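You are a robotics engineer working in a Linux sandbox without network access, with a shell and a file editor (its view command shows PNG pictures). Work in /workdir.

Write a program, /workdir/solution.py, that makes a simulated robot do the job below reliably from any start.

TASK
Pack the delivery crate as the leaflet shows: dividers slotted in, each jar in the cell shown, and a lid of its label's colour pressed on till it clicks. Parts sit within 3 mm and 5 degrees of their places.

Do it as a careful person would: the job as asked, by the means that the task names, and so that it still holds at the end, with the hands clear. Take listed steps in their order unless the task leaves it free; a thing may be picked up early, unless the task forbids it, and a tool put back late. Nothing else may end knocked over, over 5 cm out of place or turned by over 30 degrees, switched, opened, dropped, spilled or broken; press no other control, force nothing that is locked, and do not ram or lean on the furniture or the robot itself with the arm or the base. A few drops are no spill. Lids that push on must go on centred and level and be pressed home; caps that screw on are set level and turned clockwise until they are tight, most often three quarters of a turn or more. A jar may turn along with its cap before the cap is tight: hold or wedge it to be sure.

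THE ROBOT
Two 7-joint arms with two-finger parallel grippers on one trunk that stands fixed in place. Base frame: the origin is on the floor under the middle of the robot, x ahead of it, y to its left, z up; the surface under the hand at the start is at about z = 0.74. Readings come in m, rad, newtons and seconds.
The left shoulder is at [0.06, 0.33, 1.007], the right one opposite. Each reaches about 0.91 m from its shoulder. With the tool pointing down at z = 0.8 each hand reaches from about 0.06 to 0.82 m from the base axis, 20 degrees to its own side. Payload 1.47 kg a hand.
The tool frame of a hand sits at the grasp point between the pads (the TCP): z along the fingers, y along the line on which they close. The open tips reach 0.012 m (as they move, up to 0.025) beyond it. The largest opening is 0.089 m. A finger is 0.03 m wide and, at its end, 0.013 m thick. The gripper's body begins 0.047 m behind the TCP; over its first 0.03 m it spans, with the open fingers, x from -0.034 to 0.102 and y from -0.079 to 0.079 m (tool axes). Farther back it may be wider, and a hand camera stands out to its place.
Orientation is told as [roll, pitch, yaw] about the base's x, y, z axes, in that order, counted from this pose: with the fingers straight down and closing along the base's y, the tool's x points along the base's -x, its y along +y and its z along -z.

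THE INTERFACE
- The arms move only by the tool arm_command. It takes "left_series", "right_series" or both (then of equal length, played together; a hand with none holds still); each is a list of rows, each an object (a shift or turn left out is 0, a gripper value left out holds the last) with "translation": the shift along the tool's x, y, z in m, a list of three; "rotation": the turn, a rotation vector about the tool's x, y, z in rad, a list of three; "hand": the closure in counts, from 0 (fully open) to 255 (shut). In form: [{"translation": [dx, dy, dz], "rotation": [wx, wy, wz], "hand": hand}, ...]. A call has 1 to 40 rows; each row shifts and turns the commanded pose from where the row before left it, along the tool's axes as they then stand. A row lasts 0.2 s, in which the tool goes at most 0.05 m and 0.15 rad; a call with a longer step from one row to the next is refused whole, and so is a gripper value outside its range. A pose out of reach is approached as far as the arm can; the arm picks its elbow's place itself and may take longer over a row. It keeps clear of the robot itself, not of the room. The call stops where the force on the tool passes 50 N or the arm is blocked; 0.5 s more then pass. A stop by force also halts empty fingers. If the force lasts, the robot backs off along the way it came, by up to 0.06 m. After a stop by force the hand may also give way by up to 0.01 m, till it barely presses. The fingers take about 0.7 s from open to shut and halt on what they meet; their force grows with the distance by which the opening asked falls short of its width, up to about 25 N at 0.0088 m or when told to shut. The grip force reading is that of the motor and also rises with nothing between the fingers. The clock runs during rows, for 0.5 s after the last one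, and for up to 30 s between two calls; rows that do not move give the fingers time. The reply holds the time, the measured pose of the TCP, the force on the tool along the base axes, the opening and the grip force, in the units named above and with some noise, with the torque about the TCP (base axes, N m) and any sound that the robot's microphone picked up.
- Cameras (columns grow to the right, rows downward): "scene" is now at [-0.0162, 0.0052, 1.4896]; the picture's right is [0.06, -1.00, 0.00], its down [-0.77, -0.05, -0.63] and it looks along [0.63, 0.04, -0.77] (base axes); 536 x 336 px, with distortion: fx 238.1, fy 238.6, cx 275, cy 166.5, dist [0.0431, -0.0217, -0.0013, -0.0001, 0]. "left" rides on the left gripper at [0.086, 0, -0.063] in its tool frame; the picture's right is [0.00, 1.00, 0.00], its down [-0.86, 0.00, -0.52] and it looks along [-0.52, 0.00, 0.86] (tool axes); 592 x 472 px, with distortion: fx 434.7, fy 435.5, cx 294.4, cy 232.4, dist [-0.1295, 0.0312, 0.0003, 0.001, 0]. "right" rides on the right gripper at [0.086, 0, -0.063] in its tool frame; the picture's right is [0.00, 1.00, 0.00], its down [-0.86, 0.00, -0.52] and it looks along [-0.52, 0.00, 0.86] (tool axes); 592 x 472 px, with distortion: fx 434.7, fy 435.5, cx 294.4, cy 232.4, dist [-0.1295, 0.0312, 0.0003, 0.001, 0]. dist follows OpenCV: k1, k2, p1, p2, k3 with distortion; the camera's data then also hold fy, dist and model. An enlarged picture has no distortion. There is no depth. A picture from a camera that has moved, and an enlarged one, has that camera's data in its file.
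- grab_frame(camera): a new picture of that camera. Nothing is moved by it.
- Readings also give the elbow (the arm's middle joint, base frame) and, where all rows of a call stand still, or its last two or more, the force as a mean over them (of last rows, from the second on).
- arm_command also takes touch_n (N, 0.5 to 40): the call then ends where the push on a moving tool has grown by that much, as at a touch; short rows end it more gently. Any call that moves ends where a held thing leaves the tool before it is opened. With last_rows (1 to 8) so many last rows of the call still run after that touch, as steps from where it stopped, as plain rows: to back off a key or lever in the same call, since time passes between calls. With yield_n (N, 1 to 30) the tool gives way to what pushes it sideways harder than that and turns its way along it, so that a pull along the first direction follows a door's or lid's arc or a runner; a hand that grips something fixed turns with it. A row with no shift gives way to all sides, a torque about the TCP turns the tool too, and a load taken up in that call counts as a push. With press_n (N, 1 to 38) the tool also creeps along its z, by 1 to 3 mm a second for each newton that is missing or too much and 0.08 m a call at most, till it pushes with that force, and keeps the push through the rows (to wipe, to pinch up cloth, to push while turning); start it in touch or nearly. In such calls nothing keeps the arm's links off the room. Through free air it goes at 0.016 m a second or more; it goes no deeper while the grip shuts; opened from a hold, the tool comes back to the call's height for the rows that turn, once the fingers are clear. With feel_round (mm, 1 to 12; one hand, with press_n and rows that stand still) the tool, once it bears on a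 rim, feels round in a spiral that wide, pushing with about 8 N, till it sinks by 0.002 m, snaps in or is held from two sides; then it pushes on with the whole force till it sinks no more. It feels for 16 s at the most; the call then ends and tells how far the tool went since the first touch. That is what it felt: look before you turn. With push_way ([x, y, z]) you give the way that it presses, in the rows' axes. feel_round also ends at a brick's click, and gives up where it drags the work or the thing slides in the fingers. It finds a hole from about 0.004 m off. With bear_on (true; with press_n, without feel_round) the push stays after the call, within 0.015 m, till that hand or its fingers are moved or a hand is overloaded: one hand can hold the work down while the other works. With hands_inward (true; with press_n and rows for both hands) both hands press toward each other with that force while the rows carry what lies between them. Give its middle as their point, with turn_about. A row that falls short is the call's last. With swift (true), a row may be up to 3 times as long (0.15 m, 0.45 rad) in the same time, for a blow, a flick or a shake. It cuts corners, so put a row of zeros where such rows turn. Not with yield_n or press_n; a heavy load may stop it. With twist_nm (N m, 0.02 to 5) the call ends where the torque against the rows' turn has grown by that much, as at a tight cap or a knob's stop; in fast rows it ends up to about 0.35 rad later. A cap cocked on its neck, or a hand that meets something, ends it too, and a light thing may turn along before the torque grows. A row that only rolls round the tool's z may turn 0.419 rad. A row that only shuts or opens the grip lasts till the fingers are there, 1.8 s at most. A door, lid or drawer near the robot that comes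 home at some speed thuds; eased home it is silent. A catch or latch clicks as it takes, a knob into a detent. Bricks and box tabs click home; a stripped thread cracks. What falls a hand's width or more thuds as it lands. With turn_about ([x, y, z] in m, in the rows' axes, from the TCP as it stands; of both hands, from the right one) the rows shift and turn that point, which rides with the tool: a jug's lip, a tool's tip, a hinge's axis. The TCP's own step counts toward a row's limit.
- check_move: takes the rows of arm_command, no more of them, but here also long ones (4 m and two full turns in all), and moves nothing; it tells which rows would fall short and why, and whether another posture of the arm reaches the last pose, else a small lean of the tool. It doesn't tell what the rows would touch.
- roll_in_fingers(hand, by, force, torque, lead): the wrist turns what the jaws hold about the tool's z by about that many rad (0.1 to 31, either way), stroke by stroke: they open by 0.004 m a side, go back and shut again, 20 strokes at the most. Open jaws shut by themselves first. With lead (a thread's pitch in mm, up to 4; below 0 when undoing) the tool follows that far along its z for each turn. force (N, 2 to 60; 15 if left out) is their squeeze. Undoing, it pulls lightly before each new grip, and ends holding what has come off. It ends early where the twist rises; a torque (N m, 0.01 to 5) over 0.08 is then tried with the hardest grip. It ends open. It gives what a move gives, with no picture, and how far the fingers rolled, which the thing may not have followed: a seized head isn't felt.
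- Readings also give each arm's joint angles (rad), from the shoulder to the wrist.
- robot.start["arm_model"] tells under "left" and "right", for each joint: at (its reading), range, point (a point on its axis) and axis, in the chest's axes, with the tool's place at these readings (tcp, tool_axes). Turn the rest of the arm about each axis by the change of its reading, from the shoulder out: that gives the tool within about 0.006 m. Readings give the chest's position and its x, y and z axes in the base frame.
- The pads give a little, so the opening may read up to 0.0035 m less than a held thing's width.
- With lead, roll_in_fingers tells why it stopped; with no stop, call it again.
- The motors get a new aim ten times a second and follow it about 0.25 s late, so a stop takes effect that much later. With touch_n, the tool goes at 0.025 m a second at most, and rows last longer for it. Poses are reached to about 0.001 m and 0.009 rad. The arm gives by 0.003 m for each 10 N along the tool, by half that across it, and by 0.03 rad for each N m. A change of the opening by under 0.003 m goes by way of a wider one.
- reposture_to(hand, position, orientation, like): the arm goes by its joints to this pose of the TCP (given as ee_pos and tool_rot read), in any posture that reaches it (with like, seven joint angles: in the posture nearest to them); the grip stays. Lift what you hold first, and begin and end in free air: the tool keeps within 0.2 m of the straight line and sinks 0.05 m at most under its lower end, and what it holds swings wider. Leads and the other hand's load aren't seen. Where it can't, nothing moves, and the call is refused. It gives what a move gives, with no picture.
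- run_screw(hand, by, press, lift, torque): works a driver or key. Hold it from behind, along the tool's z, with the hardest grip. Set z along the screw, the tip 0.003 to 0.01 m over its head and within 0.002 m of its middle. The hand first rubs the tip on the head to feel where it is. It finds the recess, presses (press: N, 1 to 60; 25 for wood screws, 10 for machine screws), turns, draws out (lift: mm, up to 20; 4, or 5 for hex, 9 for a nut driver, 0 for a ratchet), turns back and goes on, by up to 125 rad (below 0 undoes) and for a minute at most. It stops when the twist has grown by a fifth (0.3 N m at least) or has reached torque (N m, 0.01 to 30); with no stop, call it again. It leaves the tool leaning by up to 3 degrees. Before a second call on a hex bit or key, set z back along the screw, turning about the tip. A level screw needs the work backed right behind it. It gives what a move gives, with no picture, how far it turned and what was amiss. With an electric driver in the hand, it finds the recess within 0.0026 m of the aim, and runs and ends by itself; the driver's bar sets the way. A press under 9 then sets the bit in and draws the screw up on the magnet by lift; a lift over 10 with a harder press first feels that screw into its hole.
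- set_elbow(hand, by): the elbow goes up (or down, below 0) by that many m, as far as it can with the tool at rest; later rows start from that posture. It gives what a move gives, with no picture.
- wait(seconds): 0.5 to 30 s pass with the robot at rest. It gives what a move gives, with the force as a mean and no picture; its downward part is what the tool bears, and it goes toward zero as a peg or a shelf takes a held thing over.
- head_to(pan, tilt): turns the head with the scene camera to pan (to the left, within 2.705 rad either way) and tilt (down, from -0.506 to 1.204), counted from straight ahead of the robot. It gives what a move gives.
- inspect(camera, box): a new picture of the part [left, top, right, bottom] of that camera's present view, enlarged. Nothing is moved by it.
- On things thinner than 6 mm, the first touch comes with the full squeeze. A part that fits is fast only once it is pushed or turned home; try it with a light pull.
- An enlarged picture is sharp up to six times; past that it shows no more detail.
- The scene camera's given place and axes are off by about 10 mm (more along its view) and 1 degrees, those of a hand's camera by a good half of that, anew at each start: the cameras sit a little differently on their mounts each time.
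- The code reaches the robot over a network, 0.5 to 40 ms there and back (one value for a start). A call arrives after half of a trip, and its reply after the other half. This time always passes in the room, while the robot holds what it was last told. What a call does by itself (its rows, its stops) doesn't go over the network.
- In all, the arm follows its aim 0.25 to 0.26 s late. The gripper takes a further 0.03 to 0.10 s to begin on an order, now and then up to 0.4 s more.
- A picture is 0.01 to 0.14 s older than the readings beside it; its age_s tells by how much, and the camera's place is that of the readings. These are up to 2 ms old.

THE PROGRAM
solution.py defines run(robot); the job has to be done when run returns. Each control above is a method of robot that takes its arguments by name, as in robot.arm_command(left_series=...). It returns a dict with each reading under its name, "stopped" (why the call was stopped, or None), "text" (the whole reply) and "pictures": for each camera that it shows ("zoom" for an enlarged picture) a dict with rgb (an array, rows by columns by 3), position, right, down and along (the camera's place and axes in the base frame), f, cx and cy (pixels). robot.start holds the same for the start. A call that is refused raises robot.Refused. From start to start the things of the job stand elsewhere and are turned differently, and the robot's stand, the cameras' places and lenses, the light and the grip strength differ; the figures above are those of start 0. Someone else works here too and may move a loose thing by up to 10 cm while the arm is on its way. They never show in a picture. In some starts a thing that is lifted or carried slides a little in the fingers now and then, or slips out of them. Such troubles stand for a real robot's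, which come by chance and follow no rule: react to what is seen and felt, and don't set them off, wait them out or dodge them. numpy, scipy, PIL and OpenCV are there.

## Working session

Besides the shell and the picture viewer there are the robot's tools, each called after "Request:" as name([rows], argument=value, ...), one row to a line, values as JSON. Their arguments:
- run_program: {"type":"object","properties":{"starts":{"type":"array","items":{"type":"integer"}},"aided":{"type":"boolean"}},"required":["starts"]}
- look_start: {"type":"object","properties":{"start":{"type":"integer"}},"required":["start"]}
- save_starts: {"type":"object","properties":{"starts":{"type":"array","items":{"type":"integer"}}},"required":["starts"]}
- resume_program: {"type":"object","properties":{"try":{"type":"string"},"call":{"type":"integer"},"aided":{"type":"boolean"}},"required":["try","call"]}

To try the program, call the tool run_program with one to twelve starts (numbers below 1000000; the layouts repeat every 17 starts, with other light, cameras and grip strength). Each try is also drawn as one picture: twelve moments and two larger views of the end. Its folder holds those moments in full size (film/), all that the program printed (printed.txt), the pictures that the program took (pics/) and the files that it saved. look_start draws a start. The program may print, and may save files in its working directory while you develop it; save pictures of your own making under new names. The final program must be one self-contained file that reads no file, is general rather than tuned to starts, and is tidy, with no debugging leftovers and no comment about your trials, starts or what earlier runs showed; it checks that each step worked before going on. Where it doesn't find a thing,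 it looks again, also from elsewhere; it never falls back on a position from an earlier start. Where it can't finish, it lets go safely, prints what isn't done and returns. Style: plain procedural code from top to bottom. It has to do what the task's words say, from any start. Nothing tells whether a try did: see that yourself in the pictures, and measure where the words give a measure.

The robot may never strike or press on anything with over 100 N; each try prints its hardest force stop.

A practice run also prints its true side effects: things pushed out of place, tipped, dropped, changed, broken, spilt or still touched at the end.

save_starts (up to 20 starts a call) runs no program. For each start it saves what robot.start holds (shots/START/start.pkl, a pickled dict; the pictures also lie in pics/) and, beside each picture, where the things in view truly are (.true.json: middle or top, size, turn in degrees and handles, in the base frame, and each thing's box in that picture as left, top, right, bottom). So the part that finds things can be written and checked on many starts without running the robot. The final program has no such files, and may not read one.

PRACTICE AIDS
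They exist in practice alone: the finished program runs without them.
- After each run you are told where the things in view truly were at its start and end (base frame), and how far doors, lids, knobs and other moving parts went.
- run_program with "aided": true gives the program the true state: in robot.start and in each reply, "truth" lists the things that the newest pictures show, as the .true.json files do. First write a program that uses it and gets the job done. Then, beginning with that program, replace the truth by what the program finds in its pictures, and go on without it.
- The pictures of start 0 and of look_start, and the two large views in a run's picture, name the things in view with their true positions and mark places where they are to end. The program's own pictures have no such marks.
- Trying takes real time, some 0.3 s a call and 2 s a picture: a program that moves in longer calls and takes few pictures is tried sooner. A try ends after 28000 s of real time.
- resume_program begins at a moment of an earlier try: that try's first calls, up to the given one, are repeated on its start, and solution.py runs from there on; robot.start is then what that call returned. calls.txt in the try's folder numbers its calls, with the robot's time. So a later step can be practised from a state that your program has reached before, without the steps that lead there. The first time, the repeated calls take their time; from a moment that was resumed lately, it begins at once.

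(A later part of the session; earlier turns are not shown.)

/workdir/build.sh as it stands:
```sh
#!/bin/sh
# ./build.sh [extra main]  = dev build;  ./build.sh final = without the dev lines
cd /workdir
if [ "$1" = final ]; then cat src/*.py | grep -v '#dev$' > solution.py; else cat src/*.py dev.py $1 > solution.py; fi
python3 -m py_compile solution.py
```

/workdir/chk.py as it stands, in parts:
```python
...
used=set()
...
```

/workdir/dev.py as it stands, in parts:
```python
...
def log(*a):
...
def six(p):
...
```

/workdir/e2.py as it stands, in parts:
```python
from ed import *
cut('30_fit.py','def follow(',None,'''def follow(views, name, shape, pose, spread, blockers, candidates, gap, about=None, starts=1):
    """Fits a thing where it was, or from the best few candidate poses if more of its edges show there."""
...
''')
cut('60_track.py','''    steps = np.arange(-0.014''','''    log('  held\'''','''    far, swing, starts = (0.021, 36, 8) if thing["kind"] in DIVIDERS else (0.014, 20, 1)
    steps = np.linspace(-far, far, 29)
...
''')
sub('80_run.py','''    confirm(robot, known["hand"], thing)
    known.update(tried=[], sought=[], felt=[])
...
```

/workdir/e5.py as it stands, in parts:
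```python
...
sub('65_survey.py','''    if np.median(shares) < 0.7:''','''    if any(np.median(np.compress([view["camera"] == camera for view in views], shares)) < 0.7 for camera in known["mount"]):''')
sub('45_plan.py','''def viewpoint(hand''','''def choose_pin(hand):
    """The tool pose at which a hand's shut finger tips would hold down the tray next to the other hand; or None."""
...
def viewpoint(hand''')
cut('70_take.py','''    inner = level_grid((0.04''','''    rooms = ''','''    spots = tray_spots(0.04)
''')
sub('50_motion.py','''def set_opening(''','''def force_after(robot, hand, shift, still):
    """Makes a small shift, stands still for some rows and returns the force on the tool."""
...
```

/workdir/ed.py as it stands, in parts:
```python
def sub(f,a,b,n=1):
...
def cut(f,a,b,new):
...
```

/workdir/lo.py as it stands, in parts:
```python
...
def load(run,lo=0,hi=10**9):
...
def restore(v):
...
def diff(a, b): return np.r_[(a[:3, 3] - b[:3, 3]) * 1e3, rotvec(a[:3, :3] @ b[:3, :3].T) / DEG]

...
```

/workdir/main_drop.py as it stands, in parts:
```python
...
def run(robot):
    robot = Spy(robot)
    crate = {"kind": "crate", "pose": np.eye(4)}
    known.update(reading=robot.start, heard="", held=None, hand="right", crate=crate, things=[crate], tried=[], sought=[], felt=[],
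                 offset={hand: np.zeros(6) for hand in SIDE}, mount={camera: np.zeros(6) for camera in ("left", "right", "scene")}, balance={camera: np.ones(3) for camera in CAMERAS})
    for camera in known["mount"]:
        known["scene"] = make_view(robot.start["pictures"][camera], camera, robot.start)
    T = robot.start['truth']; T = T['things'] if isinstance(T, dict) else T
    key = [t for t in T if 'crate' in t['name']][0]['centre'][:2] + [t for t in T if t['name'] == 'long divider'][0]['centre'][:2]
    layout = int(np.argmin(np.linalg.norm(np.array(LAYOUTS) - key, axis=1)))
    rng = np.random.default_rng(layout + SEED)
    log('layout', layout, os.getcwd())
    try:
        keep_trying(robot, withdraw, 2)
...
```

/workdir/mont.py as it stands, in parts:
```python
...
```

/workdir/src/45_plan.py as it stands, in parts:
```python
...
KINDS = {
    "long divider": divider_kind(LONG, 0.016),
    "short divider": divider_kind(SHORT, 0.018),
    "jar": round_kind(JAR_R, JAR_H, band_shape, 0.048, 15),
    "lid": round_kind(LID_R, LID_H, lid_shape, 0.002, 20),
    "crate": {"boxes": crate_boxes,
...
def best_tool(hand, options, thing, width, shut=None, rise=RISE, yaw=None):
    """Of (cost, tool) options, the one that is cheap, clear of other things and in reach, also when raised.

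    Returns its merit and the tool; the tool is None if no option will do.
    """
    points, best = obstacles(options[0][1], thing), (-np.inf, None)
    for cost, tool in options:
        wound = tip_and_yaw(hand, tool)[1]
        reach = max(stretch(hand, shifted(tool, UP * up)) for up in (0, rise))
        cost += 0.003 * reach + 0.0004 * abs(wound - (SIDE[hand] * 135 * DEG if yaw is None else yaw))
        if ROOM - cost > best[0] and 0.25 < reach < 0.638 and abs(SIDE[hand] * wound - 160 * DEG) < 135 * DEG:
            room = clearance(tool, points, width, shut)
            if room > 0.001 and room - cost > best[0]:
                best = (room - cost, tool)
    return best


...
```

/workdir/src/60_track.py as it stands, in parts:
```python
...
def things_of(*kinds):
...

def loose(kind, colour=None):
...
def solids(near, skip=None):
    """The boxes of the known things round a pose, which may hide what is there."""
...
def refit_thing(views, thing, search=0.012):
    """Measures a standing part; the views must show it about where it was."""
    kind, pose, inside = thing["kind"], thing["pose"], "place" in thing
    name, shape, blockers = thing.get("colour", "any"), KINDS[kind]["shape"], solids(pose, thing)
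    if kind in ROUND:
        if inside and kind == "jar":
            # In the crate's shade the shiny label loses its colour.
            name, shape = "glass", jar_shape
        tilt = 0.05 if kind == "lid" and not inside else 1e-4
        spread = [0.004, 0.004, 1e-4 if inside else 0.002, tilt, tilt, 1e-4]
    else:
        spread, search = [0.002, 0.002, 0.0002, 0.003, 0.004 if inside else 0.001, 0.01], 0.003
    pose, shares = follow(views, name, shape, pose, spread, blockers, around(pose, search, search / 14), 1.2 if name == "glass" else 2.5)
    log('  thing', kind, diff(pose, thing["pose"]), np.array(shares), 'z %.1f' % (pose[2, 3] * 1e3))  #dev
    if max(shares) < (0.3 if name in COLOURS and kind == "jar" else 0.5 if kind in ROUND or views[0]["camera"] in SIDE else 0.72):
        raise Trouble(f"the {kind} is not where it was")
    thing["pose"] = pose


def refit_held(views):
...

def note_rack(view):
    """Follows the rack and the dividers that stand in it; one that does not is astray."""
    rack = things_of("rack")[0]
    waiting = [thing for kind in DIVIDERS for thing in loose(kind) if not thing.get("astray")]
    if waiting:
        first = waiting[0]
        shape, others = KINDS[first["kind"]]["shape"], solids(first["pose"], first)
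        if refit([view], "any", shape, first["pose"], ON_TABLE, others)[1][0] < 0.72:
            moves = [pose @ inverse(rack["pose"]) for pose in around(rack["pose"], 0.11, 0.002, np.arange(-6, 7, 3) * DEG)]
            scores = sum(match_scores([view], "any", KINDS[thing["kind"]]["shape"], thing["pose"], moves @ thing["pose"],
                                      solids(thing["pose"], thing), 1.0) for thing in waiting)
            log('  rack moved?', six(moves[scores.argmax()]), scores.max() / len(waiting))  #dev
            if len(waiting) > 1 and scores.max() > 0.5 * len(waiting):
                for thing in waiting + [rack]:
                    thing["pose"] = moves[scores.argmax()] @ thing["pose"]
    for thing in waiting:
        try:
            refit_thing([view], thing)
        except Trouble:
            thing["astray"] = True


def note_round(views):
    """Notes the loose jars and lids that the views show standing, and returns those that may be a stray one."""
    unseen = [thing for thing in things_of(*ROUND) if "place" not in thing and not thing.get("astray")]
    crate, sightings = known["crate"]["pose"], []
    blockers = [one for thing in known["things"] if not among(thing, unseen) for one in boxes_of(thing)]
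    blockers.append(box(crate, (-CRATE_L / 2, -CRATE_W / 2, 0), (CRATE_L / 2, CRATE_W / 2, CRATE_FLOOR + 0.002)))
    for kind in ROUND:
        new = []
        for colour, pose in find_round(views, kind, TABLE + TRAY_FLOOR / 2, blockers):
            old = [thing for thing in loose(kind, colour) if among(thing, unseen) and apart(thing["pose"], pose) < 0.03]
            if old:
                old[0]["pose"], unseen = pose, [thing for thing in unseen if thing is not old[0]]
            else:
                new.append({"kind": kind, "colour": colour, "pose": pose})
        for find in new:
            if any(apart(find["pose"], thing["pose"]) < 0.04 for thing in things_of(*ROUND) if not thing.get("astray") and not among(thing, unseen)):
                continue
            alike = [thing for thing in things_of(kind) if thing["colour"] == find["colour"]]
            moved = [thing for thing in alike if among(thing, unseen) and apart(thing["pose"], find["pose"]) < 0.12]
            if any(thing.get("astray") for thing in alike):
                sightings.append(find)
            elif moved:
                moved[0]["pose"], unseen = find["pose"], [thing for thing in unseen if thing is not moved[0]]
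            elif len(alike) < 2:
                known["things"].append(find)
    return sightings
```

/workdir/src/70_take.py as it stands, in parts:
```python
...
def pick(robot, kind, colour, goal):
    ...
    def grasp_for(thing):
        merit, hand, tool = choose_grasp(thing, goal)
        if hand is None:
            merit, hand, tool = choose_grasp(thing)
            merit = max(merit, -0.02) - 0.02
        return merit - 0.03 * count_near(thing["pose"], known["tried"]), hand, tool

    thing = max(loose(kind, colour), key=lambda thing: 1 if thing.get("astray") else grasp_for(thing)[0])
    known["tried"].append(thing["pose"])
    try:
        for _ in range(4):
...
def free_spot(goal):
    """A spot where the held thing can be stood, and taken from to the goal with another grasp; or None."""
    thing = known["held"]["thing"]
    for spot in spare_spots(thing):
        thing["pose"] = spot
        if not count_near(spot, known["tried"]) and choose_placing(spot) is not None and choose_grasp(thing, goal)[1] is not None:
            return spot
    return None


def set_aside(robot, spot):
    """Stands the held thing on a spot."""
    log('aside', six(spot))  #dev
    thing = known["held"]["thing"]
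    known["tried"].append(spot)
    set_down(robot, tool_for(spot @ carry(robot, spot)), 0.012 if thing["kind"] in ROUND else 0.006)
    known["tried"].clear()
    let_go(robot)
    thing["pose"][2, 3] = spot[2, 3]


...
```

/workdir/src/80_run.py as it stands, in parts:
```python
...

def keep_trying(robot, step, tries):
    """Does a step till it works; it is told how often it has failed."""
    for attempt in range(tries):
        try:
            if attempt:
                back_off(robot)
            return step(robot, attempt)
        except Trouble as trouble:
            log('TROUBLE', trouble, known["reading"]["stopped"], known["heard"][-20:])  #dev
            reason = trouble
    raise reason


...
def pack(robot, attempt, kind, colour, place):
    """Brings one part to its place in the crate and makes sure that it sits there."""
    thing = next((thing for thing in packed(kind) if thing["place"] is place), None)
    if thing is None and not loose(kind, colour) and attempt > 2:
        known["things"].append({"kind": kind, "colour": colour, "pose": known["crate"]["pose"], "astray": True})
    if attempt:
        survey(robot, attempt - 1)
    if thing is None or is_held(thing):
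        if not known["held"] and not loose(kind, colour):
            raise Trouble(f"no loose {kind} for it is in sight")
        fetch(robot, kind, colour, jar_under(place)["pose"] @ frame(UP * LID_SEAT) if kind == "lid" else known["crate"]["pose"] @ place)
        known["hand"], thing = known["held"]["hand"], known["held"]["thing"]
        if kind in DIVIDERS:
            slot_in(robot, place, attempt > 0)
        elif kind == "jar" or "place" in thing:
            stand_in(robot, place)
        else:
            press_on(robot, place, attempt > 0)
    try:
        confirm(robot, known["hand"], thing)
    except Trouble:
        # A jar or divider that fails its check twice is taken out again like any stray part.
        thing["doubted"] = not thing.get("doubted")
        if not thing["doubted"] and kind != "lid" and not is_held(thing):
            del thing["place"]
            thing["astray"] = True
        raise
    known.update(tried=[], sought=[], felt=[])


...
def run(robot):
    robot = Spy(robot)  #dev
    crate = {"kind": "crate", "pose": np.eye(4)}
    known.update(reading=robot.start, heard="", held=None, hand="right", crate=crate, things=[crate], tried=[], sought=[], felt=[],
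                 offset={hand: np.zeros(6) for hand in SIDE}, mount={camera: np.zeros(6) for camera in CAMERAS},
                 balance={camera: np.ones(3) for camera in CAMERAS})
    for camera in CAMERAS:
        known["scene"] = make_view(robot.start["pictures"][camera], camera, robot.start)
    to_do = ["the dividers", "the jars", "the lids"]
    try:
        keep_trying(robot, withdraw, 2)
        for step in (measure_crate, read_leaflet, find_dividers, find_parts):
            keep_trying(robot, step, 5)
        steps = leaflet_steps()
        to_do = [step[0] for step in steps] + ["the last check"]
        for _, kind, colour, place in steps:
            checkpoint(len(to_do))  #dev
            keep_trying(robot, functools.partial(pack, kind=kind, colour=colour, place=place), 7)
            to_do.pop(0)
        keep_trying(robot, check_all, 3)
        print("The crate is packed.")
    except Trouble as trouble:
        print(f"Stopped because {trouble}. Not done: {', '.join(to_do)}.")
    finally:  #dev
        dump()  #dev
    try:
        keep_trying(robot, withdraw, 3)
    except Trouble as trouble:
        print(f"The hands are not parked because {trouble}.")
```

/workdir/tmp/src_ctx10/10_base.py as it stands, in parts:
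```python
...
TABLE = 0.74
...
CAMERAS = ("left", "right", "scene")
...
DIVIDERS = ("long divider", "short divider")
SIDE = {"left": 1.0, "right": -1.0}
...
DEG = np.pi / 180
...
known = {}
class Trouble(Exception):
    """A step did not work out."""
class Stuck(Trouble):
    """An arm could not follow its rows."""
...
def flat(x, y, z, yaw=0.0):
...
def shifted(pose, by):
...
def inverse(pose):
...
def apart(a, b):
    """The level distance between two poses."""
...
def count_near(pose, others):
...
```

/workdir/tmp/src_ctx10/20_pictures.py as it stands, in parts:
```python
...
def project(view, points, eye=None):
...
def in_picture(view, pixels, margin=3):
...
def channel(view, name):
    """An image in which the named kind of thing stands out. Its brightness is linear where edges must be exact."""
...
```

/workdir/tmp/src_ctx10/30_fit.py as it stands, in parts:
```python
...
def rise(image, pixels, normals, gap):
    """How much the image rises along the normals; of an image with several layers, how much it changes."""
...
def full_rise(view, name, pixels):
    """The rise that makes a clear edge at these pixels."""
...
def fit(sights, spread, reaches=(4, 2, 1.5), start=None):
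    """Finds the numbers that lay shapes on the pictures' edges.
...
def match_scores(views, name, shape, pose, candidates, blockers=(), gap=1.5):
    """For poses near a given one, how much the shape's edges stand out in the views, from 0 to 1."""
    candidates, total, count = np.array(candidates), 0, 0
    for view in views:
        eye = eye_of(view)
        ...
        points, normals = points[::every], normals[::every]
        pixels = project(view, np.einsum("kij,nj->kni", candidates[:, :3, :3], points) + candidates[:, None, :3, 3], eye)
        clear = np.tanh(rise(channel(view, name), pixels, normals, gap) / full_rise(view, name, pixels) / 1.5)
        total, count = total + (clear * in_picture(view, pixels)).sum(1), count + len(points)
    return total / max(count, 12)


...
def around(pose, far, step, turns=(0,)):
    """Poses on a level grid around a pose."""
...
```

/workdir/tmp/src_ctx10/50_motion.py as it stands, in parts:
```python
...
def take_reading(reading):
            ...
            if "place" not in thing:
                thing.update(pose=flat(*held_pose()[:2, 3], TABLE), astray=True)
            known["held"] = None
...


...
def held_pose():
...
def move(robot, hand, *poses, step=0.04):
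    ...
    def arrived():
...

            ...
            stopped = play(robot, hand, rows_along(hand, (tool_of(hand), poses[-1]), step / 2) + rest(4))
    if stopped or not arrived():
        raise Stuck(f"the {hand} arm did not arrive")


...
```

```bash
cd /workdir && cp -r src tmp/src_ctx11 && cat > e6.py <<'EOF'
from ed import *
# chunked match scores
sub('30_fit.py','''        pixels = project(view, np.einsum("kij,nj->kni", candidates[:, :3, :3], points) + candidates[:, None, :3, 3], eye)
        clear = np.tanh(rise(channel(view, name), pixels, normals, gap) / full_rise(view, name, pixels) / 1.5)
        total, count = total + (clear * in_picture(view, pixels)).sum(1), count + len(points)
    return total / max(count, 12)''','''        for first in range(0, len(candidates), 2000):
            batch = candidates[first:first + 2000]
            pixels = project(view, points @ batch[:, :3, :3].transpose(0, 2, 1) + batch[:, None, :3, 3], eye)
            clear = np.tanh(rise(channel(view, name), pixels, normals, gap) / full_rise(view, name, pixels) / 1.5)
            total[first:first + 2000] += (clear * in_picture(view, pixels)).sum(1)
        count += len(points)
    return total / max(count, 12)''')
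sub('30_fit.py','candidates, total, count = np.array(candidates), 0, 0','candidates, total, count = np.array(candidates), np.zeros(len(candidates)), 0')
cut('60_track.py','def note_rack(view):','def note_round(views):','''def note_rack(view):
    """Follows the rack and the dividers that stand in it; one that does not is astray."""
    def stands(thing):
        try:
            refit_thing([view], thing)
        except Trouble:
            return False
        return True

    rack = things_of("rack")[0]
    waiting = [thing for kind in DIVIDERS for thing in loose(kind) if not thing.get("astray")]
    found = [stands(thing) for thing in waiting]
    if len(waiting) > 1 and not any(found):
        moves = np.array(around(rack["pose"], 0.11, 0.002, np.arange(-6, 7, 3) * DEG)) @ inverse(rack["pose"])
        scores = sum(match_scores([view], "any", KINDS[thing["kind"]]["shape"], thing["pose"], moves @ thing["pose"],
                                  solids(thing["pose"], thing), 1.0) for thing in waiting)
        before = [thing["pose"] for thing in waiting + [rack]]
        for thing in waiting + [rack]:
            thing["pose"] = moves[scores.argmax()] @ thing["pose"]
        log('  rack moved?', six(moves[scores.argmax()]), scores.max() / len(waiting))  #dev
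        if all(stands(thing) for thing in waiting):
            return
        for thing, pose in zip(waiting + [rack], before):
            thing["pose"] = pose
    for thing, there in zip(waiting, found):
        thing["astray"] = not there


''')
# unlocated strays are no obstacle
sub('50_motion.py','''                thing.update(pose=flat(*held_pose()[:2, 3], TABLE), astray=True)''','''                # Till it is found it counts as lying on the floor below, where it is in nothing's way.
                thing.update(pose=flat(*held_pose()[:2, 3], 0), astray=True)''')
sub('50_motion.py','''    if stopped or not arrived():
        raise Stuck(''','''    if stopped or not arrived():
        known["missed"][hand].append(poses[-1])
        raise Stuck(''')
sub('45_plan.py','''        cost += 0.003 * reach + 0.0004''','''        cost += 0.01 * sum(apart(tool, missed) < 0.06 and np.abs(tool - missed)[:3, :3].max() < 0.25 for missed in known["missed"][hand])
        cost += 0.003 * reach + 0.0004''')
sub('70_take.py','''        return merit - 0.03 * count_near(thing["pose"], known["tried"]), hand, tool

    thing = max(loose(kind, colour), key=lambda thing: 1 if thing.get("astray") else grasp_for(thing)[0])
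    known["tried"].append(thing["pose"])
''','''        return merit, hand, tool

    def promise(thing):
        return (0.05 if thing.get("astray") else grasp_for(thing)[0]) - 0.03 * sum(thing is other for other in known["tried"])

    thing = max(loose(kind, colour), key=promise)
    known["tried"].append(thing)
''')
sub('70_take.py','''not count_near(spot, known["tried"]) and''','''not count_near(spot, known["unfit"]) and''')
sub('70_take.py','''    known["tried"].append(spot)
''','''    known["unfit"].append(spot)
''')
sub('70_take.py','''    known["tried"].clear()
''','''    known["unfit"].pop()
''')
sub('80_run.py','''    known.update(tried=[], sought=[], felt=[])
''','''    forget_failures()
''')
sub('80_run.py','''def keep_trying(robot, step, tries):''','''def forget_failures():
    """Clears the notes of what did not work: parts tried, places searched, spots unfit to stand on, touches and missed poses."""
    known.update(tried=[], sought=[], unfit=[], felt=[], missed={hand: [] for hand in SIDE})


def keep_trying(robot, step, tries):''')
sub('80_run.py',''' things=[crate], tried=[], sought=[], felt=[],
''',''' things=[crate],
''')
sub('80_run.py','''    for camera in CAMERAS:
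        known["scene"]''','''    forget_failures()
    for camera in CAMERAS:
        known["scene"]''')
EOF
cat ed.py; python3 e6.py && ./build.sh && python3 chk.py | grep -E "UNDEF|^unused \["; grep -n 'tried' src/*.py
```

```text
def sub(f,a,b,n=1):
    p='/workdir/src/'+f if not f.startswith('/') else f
    s=open(p).read(); assert a in s,(f,a[:60]); open(p,'w').write(s.replace(a,b) if n==0 else s.replace(a,b,n))
def cut(f,a,b,new):
    p='/workdir/src/'+f; s=open(p).read(); i=s.index(a); j=s.index(b,i) if b else len(s); open(p,'w').write(s[:i]+new+s[j:])
unused ['base64', 'rim_points', 'run', 'time']
src/70_take.py:103:        return (0.05 if thing.get("astray") else grasp_for(thing)[0]) - 0.03 * sum(thing is other for other in known["tried"])
src/70_take.py:106:    known["tried"].append(thing)
src/70_take.py:132:    known.update(tried=[], sought=[])
src/75_put.py:4:    """Lowers the held divider into its slots; where it catches, it is measured again and tried a little aside."""
src/80_run.py:14:    """Clears the notes of what did not work: parts tried, places searched, spots unfit to stand on, touches and missed poses."""
src/80_run.py:15:    known.update(tried=[], sought=[], unfit=[], felt=[], missed={hand: [] for hand in SIDE})
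```

```bash
cd /workdir && grep -H "rack moved" runs/022_*/log.txt | head -30; cat > t70.py <<'EOF'
exec(open("lo.py").read())
import resource
for run,call,sh in (('021_start355',81,(0.05,0.04,0)),('021_start355',81,(-0.03,-0.08,0)),('021_start355',81,(0.0,0.036,0)),('021_start355',81,(0.036,0.0,0))):
    v=load(run,call,call)[0]; restore(v)
    true=[t['pose'] for t in things_of('rack','short divider')]
    for t in things_of('rack','short divider','long divider'):
        if 'place' not in t: t['pose']=shifted(t['pose'],sh)
    t0=time.time(); note_rack(v)
    print('==',sh,[ (diff(t['pose'],p)[:2].round(1),t.get('astray')) for t,p in zip(things_of('rack','short divider'),true)],resource.getrusage(0).ru_maxrss/1e3,time.time()-t0)
EOF
python3 t70.py
```

```text
runs/022_start0/log.txt: 687.2 #278   rack moved? [-28.  10.   0.  -0.  -0.  -0.] 0.8289746
runs/022_start11/log.txt: 610.8 #243   rack moved? [-10.   2.   0.  -0.  -0.  -0.] 0.7904933
runs/022_start13/log.txt: 172.8 #67   rack moved? [ 0.  0. -0.  0. -0. -0.] 0.84363633
runs/022_start13/log.txt: 431.1 #160   rack moved? [-4.  0. -0.  0. -0.  0.] 0.7185842
runs/022_start15/log.txt: 373.5 #159   rack moved? [ 0.  0.  0. -0.  0. -0.] 0.782205
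runs/022_start16/log.txt: 773.1 #279   rack moved? [-20. -14.   0.  -0.  -0.   0.] 0.66117793
runs/022_start3/log.txt: 381.4 #147   rack moved? [ 0.  0. -0. -0. -0. -0.] 0.7689167
runs/022_start3/log.txt: 523.8 #187   rack moved? [-30.   2.  -0.   0.  -0.  -0.] 0.73903185
runs/022_start5/log.txt: 371.0 #138   rack moved? [ 0.  0.  0. -0. -0.  0.] 0.7214222
runs/022_start5/log.txt: 597.3 #221   rack moved? [-14.  16.   0.   0.  -0.  -0.] 0.84758496
runs/022_start9/log.txt: 610.1 #228   rack moved? [-28. -12.   0.   0.  -0.  -0.] 0.7573116
   moved [-5.69 -2.33 -0.04  0.   -0.01 -0.16] [0.6] [0.45] 0.00
  thing short divider [-7.6  -2.32 -0.06  0.   -0.   -0.24] [0.6] z 746.0
   moved [-5.01  3.17 -0.06  0.   -0.03 -0.21] [0.7] [0.34] 0.00
  thing short divider [-7.52  3.28 -0.09  0.   -0.04 -0.23] [0.7] z 746.0
  thing short divider [ 0.62 -0.    0.01 -0.    0.    0.06] [0.11] z 746.1
  rack moved? [-50. -40.  -0.   0.   0.   0.] 0.8954589380393991
  thing short divider [ 0.21 -0.01  0.01  0.   -0.02  0.02] [0.96] z 746.1
  thing short divider [ 0.2   0.05  0.01 -0.   -0.   -0.01] [0.99] z 746.1
  thing short divider [ 0.22 -0.02  0.01 -0.    0.    0.03] [1.] z 746.1
== (0.05, 0.04, 0) [(array([ 0.2, -0. ]), None), (array([0.2, 0.1]), None), (array([ 0.2, -0. ]), None), (array([0., 0.]), None)] 163.14 16.912764072418213
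   moved [-0.6   9.66  0.01 -0.    0.   -0.08] [0.49] [0.42] 0.00
  thing short divider [-4.16  8.81 -0.02 -0.   -0.01  0.19] [0.49] z 746.0
   moved [-2.79  6.03 -0.02 -0.   -0.    0.28] [0.47] [0.37] 0.00
  thing short divider [-2.97  5.94 -0.02 -0.   -0.    0.05] [0.47] z 746.0
   moved [-0.39  6.19 -0.   -0.    0.01 -0.03] [0.45] [0.38] 0.00
  thing short divider [-0.23  5.53  0.   -0.    0.01 -0.05] [0.45] z 746.1
  rack moved? [30. 80. -0.  0.  0.  0.] 0.904761507125223
  thing short divider [ 0.21 -0.01  0.01  0.   -0.02  0.02] [0.96] z 746.1
  thing short divider [ 0.2   0.05  0.01 -0.   -0.   -0.01] [0.99] z 746.1
  thing short divider [ 0.22 -0.02  0.01 -0.    0.    0.03] [1.] z 746.1
== (-0.03, -0.08, 0) [(array([ 0.2, -0. ]), None), (array([0.2, 0.1]), None), (array([ 0.2, -0. ]), None), (array([0., 0.]), None)] 163.14 17.10171604156494
  thing short divider [ 0.13  0.85  0.   -0.   -0.02  0.14] [0.69] z 746.0
   moved [-0.03  0.45  0.01 -0.    0.    0.01] [0.74] [0.65] 0.00
  thing short divider [ 0.19  1.27  0.01 -0.    0.    0.03] [0.74] z 746.1
   moved [-0.18  1.87  0.03 -0.    0.01  0.05] [0.64] [0.56] 0.00
  thing short divider [ 0.06  4.01  0.03 -0.    0.02  0.09] [0.64] z 746.1
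== (0.0, 0.036, 0) [(array([ 0., 36.]), True), (array([ 0.2, 37.3]), False), (array([ 0., 36.]), True), (array([ 0., 36.]), None)] 163.14 0.5785140991210938
  thing short divider [ 0.1  -0.04  0.01  0.    0.01 -0.06] [0.75] z 746.1
  thing short divider [ 0.18  0.03  0.01 -0.    0.    0.05] [1.] z 746.1
  thing short divider [-1.22  0.4  -0.01  0.   -0.01 -0.08] [0.37] z 746.1
== (0.036, 0.0, 0) [(array([36.1, -0. ]), False), (array([36.2,  0. ]), False), (array([36.,  0.]), True), (array([36.,  0.]), None)] 163.14 0.7388887405395508
```

```bash
cd /workdir && cat > e6.py <<'EOF'
from ed import *
cut('60_track.py','def note_rack(view):','def note_round(views):','''def note_rack(view):
    """Follows the rack and the dividers that stand in it; one that does not is astray."""
    def share_of(thing):
        try:
            return refit_thing([view], thing)
        except Trouble:
            return 0

    rack = things_of("rack")[0]
    waiting = [thing for kind in DIVIDERS for thing in loose(kind) if not thing.get("astray")]
    shares = [share_of(thing) for thing in waiting]
    if len(waiting) > 1 and min(shares) < 0.85:
        moves = np.array(around(rack["pose"], 0.11, 0.002, np.arange(-6, 7, 3) * DEG)) @ inverse(rack["pose"])
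        scores = sum(match_scores([view], "any", KINDS[thing["kind"]]["shape"], thing["pose"], moves @ thing["pose"],
                                  solids(thing["pose"], thing), 1.0) for thing in waiting)
        before = [thing["pose"] for thing in waiting + [rack]]
        for thing in waiting + [rack]:
            thing["pose"] = moves[scores.argmax()] @ thing["pose"]
        log('  rack moved?', six(moves[scores.argmax()]), scores.max() / len(waiting))  #dev
        if all(share_of(thing) > 0.85 for thing in waiting):
            return
        for thing, pose in zip(waiting + [rack], before):
            thing["pose"] = pose
    for thing, share in zip(waiting, shares):
        thing["astray"] = share == 0


''')
sub('60_track.py','''    """Measures a standing part; the views must show it about where it was."""''','''    """Measures a standing part, which the views must show about where it was, and returns the share of its edges that fit."""''')
sub('60_track.py','''        raise Trouble(f"the {kind} is not where it was")
    thing["pose"] = pose
''','''        raise Trouble(f"the {kind} is not where it was")
    thing["pose"] = pose
    return max(shares)
''')
EOF
python3 e6.py; python3 t70.py | grep -E "==|rack"; cat > t71.py <<'EOF'
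exec(open("lo.py").read())
import re
for f in sorted(glob.glob('runs/022_*/log.txt')):
    run=f.split('/')[1]
    for l in open(f):
        if 'rack moved' in l:
            c=int(re.search(r'#(\d+)',l).group(1))
            V=load(run,c,c)
            if not V: print('no pic',run,c); continue
            v=V[0]; restore(v); log=lambda *a:None
            W=[t for k in DIVIDERS for t in loose(k) if not t.get('astray')]
            b=things_of('rack')[0]['pose']; note_rack(v)
            print(run,c,len(W),diff(things_of('rack')[0]['pose'],b)[:2],[t.get('astray') for t in W],flush=True)
EOF
python3 t71.py
```

```text
  rack moved? [-50. -40.  -0.   0.   0.   0.] 0.8954589380393991
== (0.05, 0.04, 0) [(array([ 0.2, -0. ]), None), (array([0.2, 0.1]), None), (array([ 0.2, -0. ]), None), (array([0., 0.]), None)] 162.9 18.256874084472656
  rack moved? [30. 80. -0.  0.  0.  0.] 0.904761507125223
== (-0.03, -0.08, 0) [(array([ 0.2, -0. ]), None), (array([0.2, 0.1]), None), (array([ 0.2, -0. ]), None), (array([0., 0.]), None)] 162.9 21.34506869316101
  rack moved? [  0. -36.   0.   0.   0.   0.] 0.865784201490504
== (0.0, 0.036, 0) [(array([ 0.2, -0. ]), None), (array([0.2, 0.1]), None), (array([ 0.2, -0. ]), None), (array([0., 0.]), None)] 162.9 17.501020193099976
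  rack moved? [-36.   0.   0.   0.   0.   0.] 0.9145893503133742
== (0.036, 0.0, 0) [(array([ 0.2, -0. ]), None), (array([0.2, 0.1]), None), (array([ 0.2, -0. ]), None), (array([0., 0.]), None)] 162.9 19.34290885925293
022_start0 278 1 [0. 0.] [True]
022_start11 243 1 [0. 0.] [True]
022_start13 67 3 [0. 0.] [True, np.False_, np.False_]
022_start13 160 2 [0. 0.] [True, np.False_]
022_start15 159 2 [0. 0.] [True, np.False_]
022_start16 279 1 [0. 0.] [True]
022_start3 147 2 [0. 0.] [True, np.False_]
022_start3 187 1 [0. 0.] [np.False_]
022_start5 138 2 [0. 0.] [True, np.False_]
022_start5 221 1 [0. 0.] [True]
022_start9 228 1 [0. 0.] [True]
```

```bash
cd /workdir && sed -i 's/ things=\[crate\], tried=\[\], sought=\[\], felt=\[\],/ things=[crate],/; s/^    for camera in known\["mount"\]:/    forget_failures()\n    for camera in known["mount"]:/; s/\[t\[.pose.\] for t in things_of(\(.lid.\|.jar.\)) if t is not worst\] \* 30/[t for t in things_of(\1) if t is not worst] * 30/' main_drop.py && grep -n "tried\|forget" main_drop.py; ./build.sh && python3 chk.py | grep -E "UNDEF|^unused \["; df -h /workdir | tail -1; du -sh runs
```

```text
31:    forget_failures()
50:                known['tried'] = [t for t in things_of('lid') if t is not worst] * 30
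55:                known['tried'] = []
62:                known['tried'] = [t for t in things_of('jar') if t is not worst] * 30
unused ['base64', 'rim_points', 'run', 'time']
/dev/vda        252G  7.2G   75G   9% /
5.6G	runs
```

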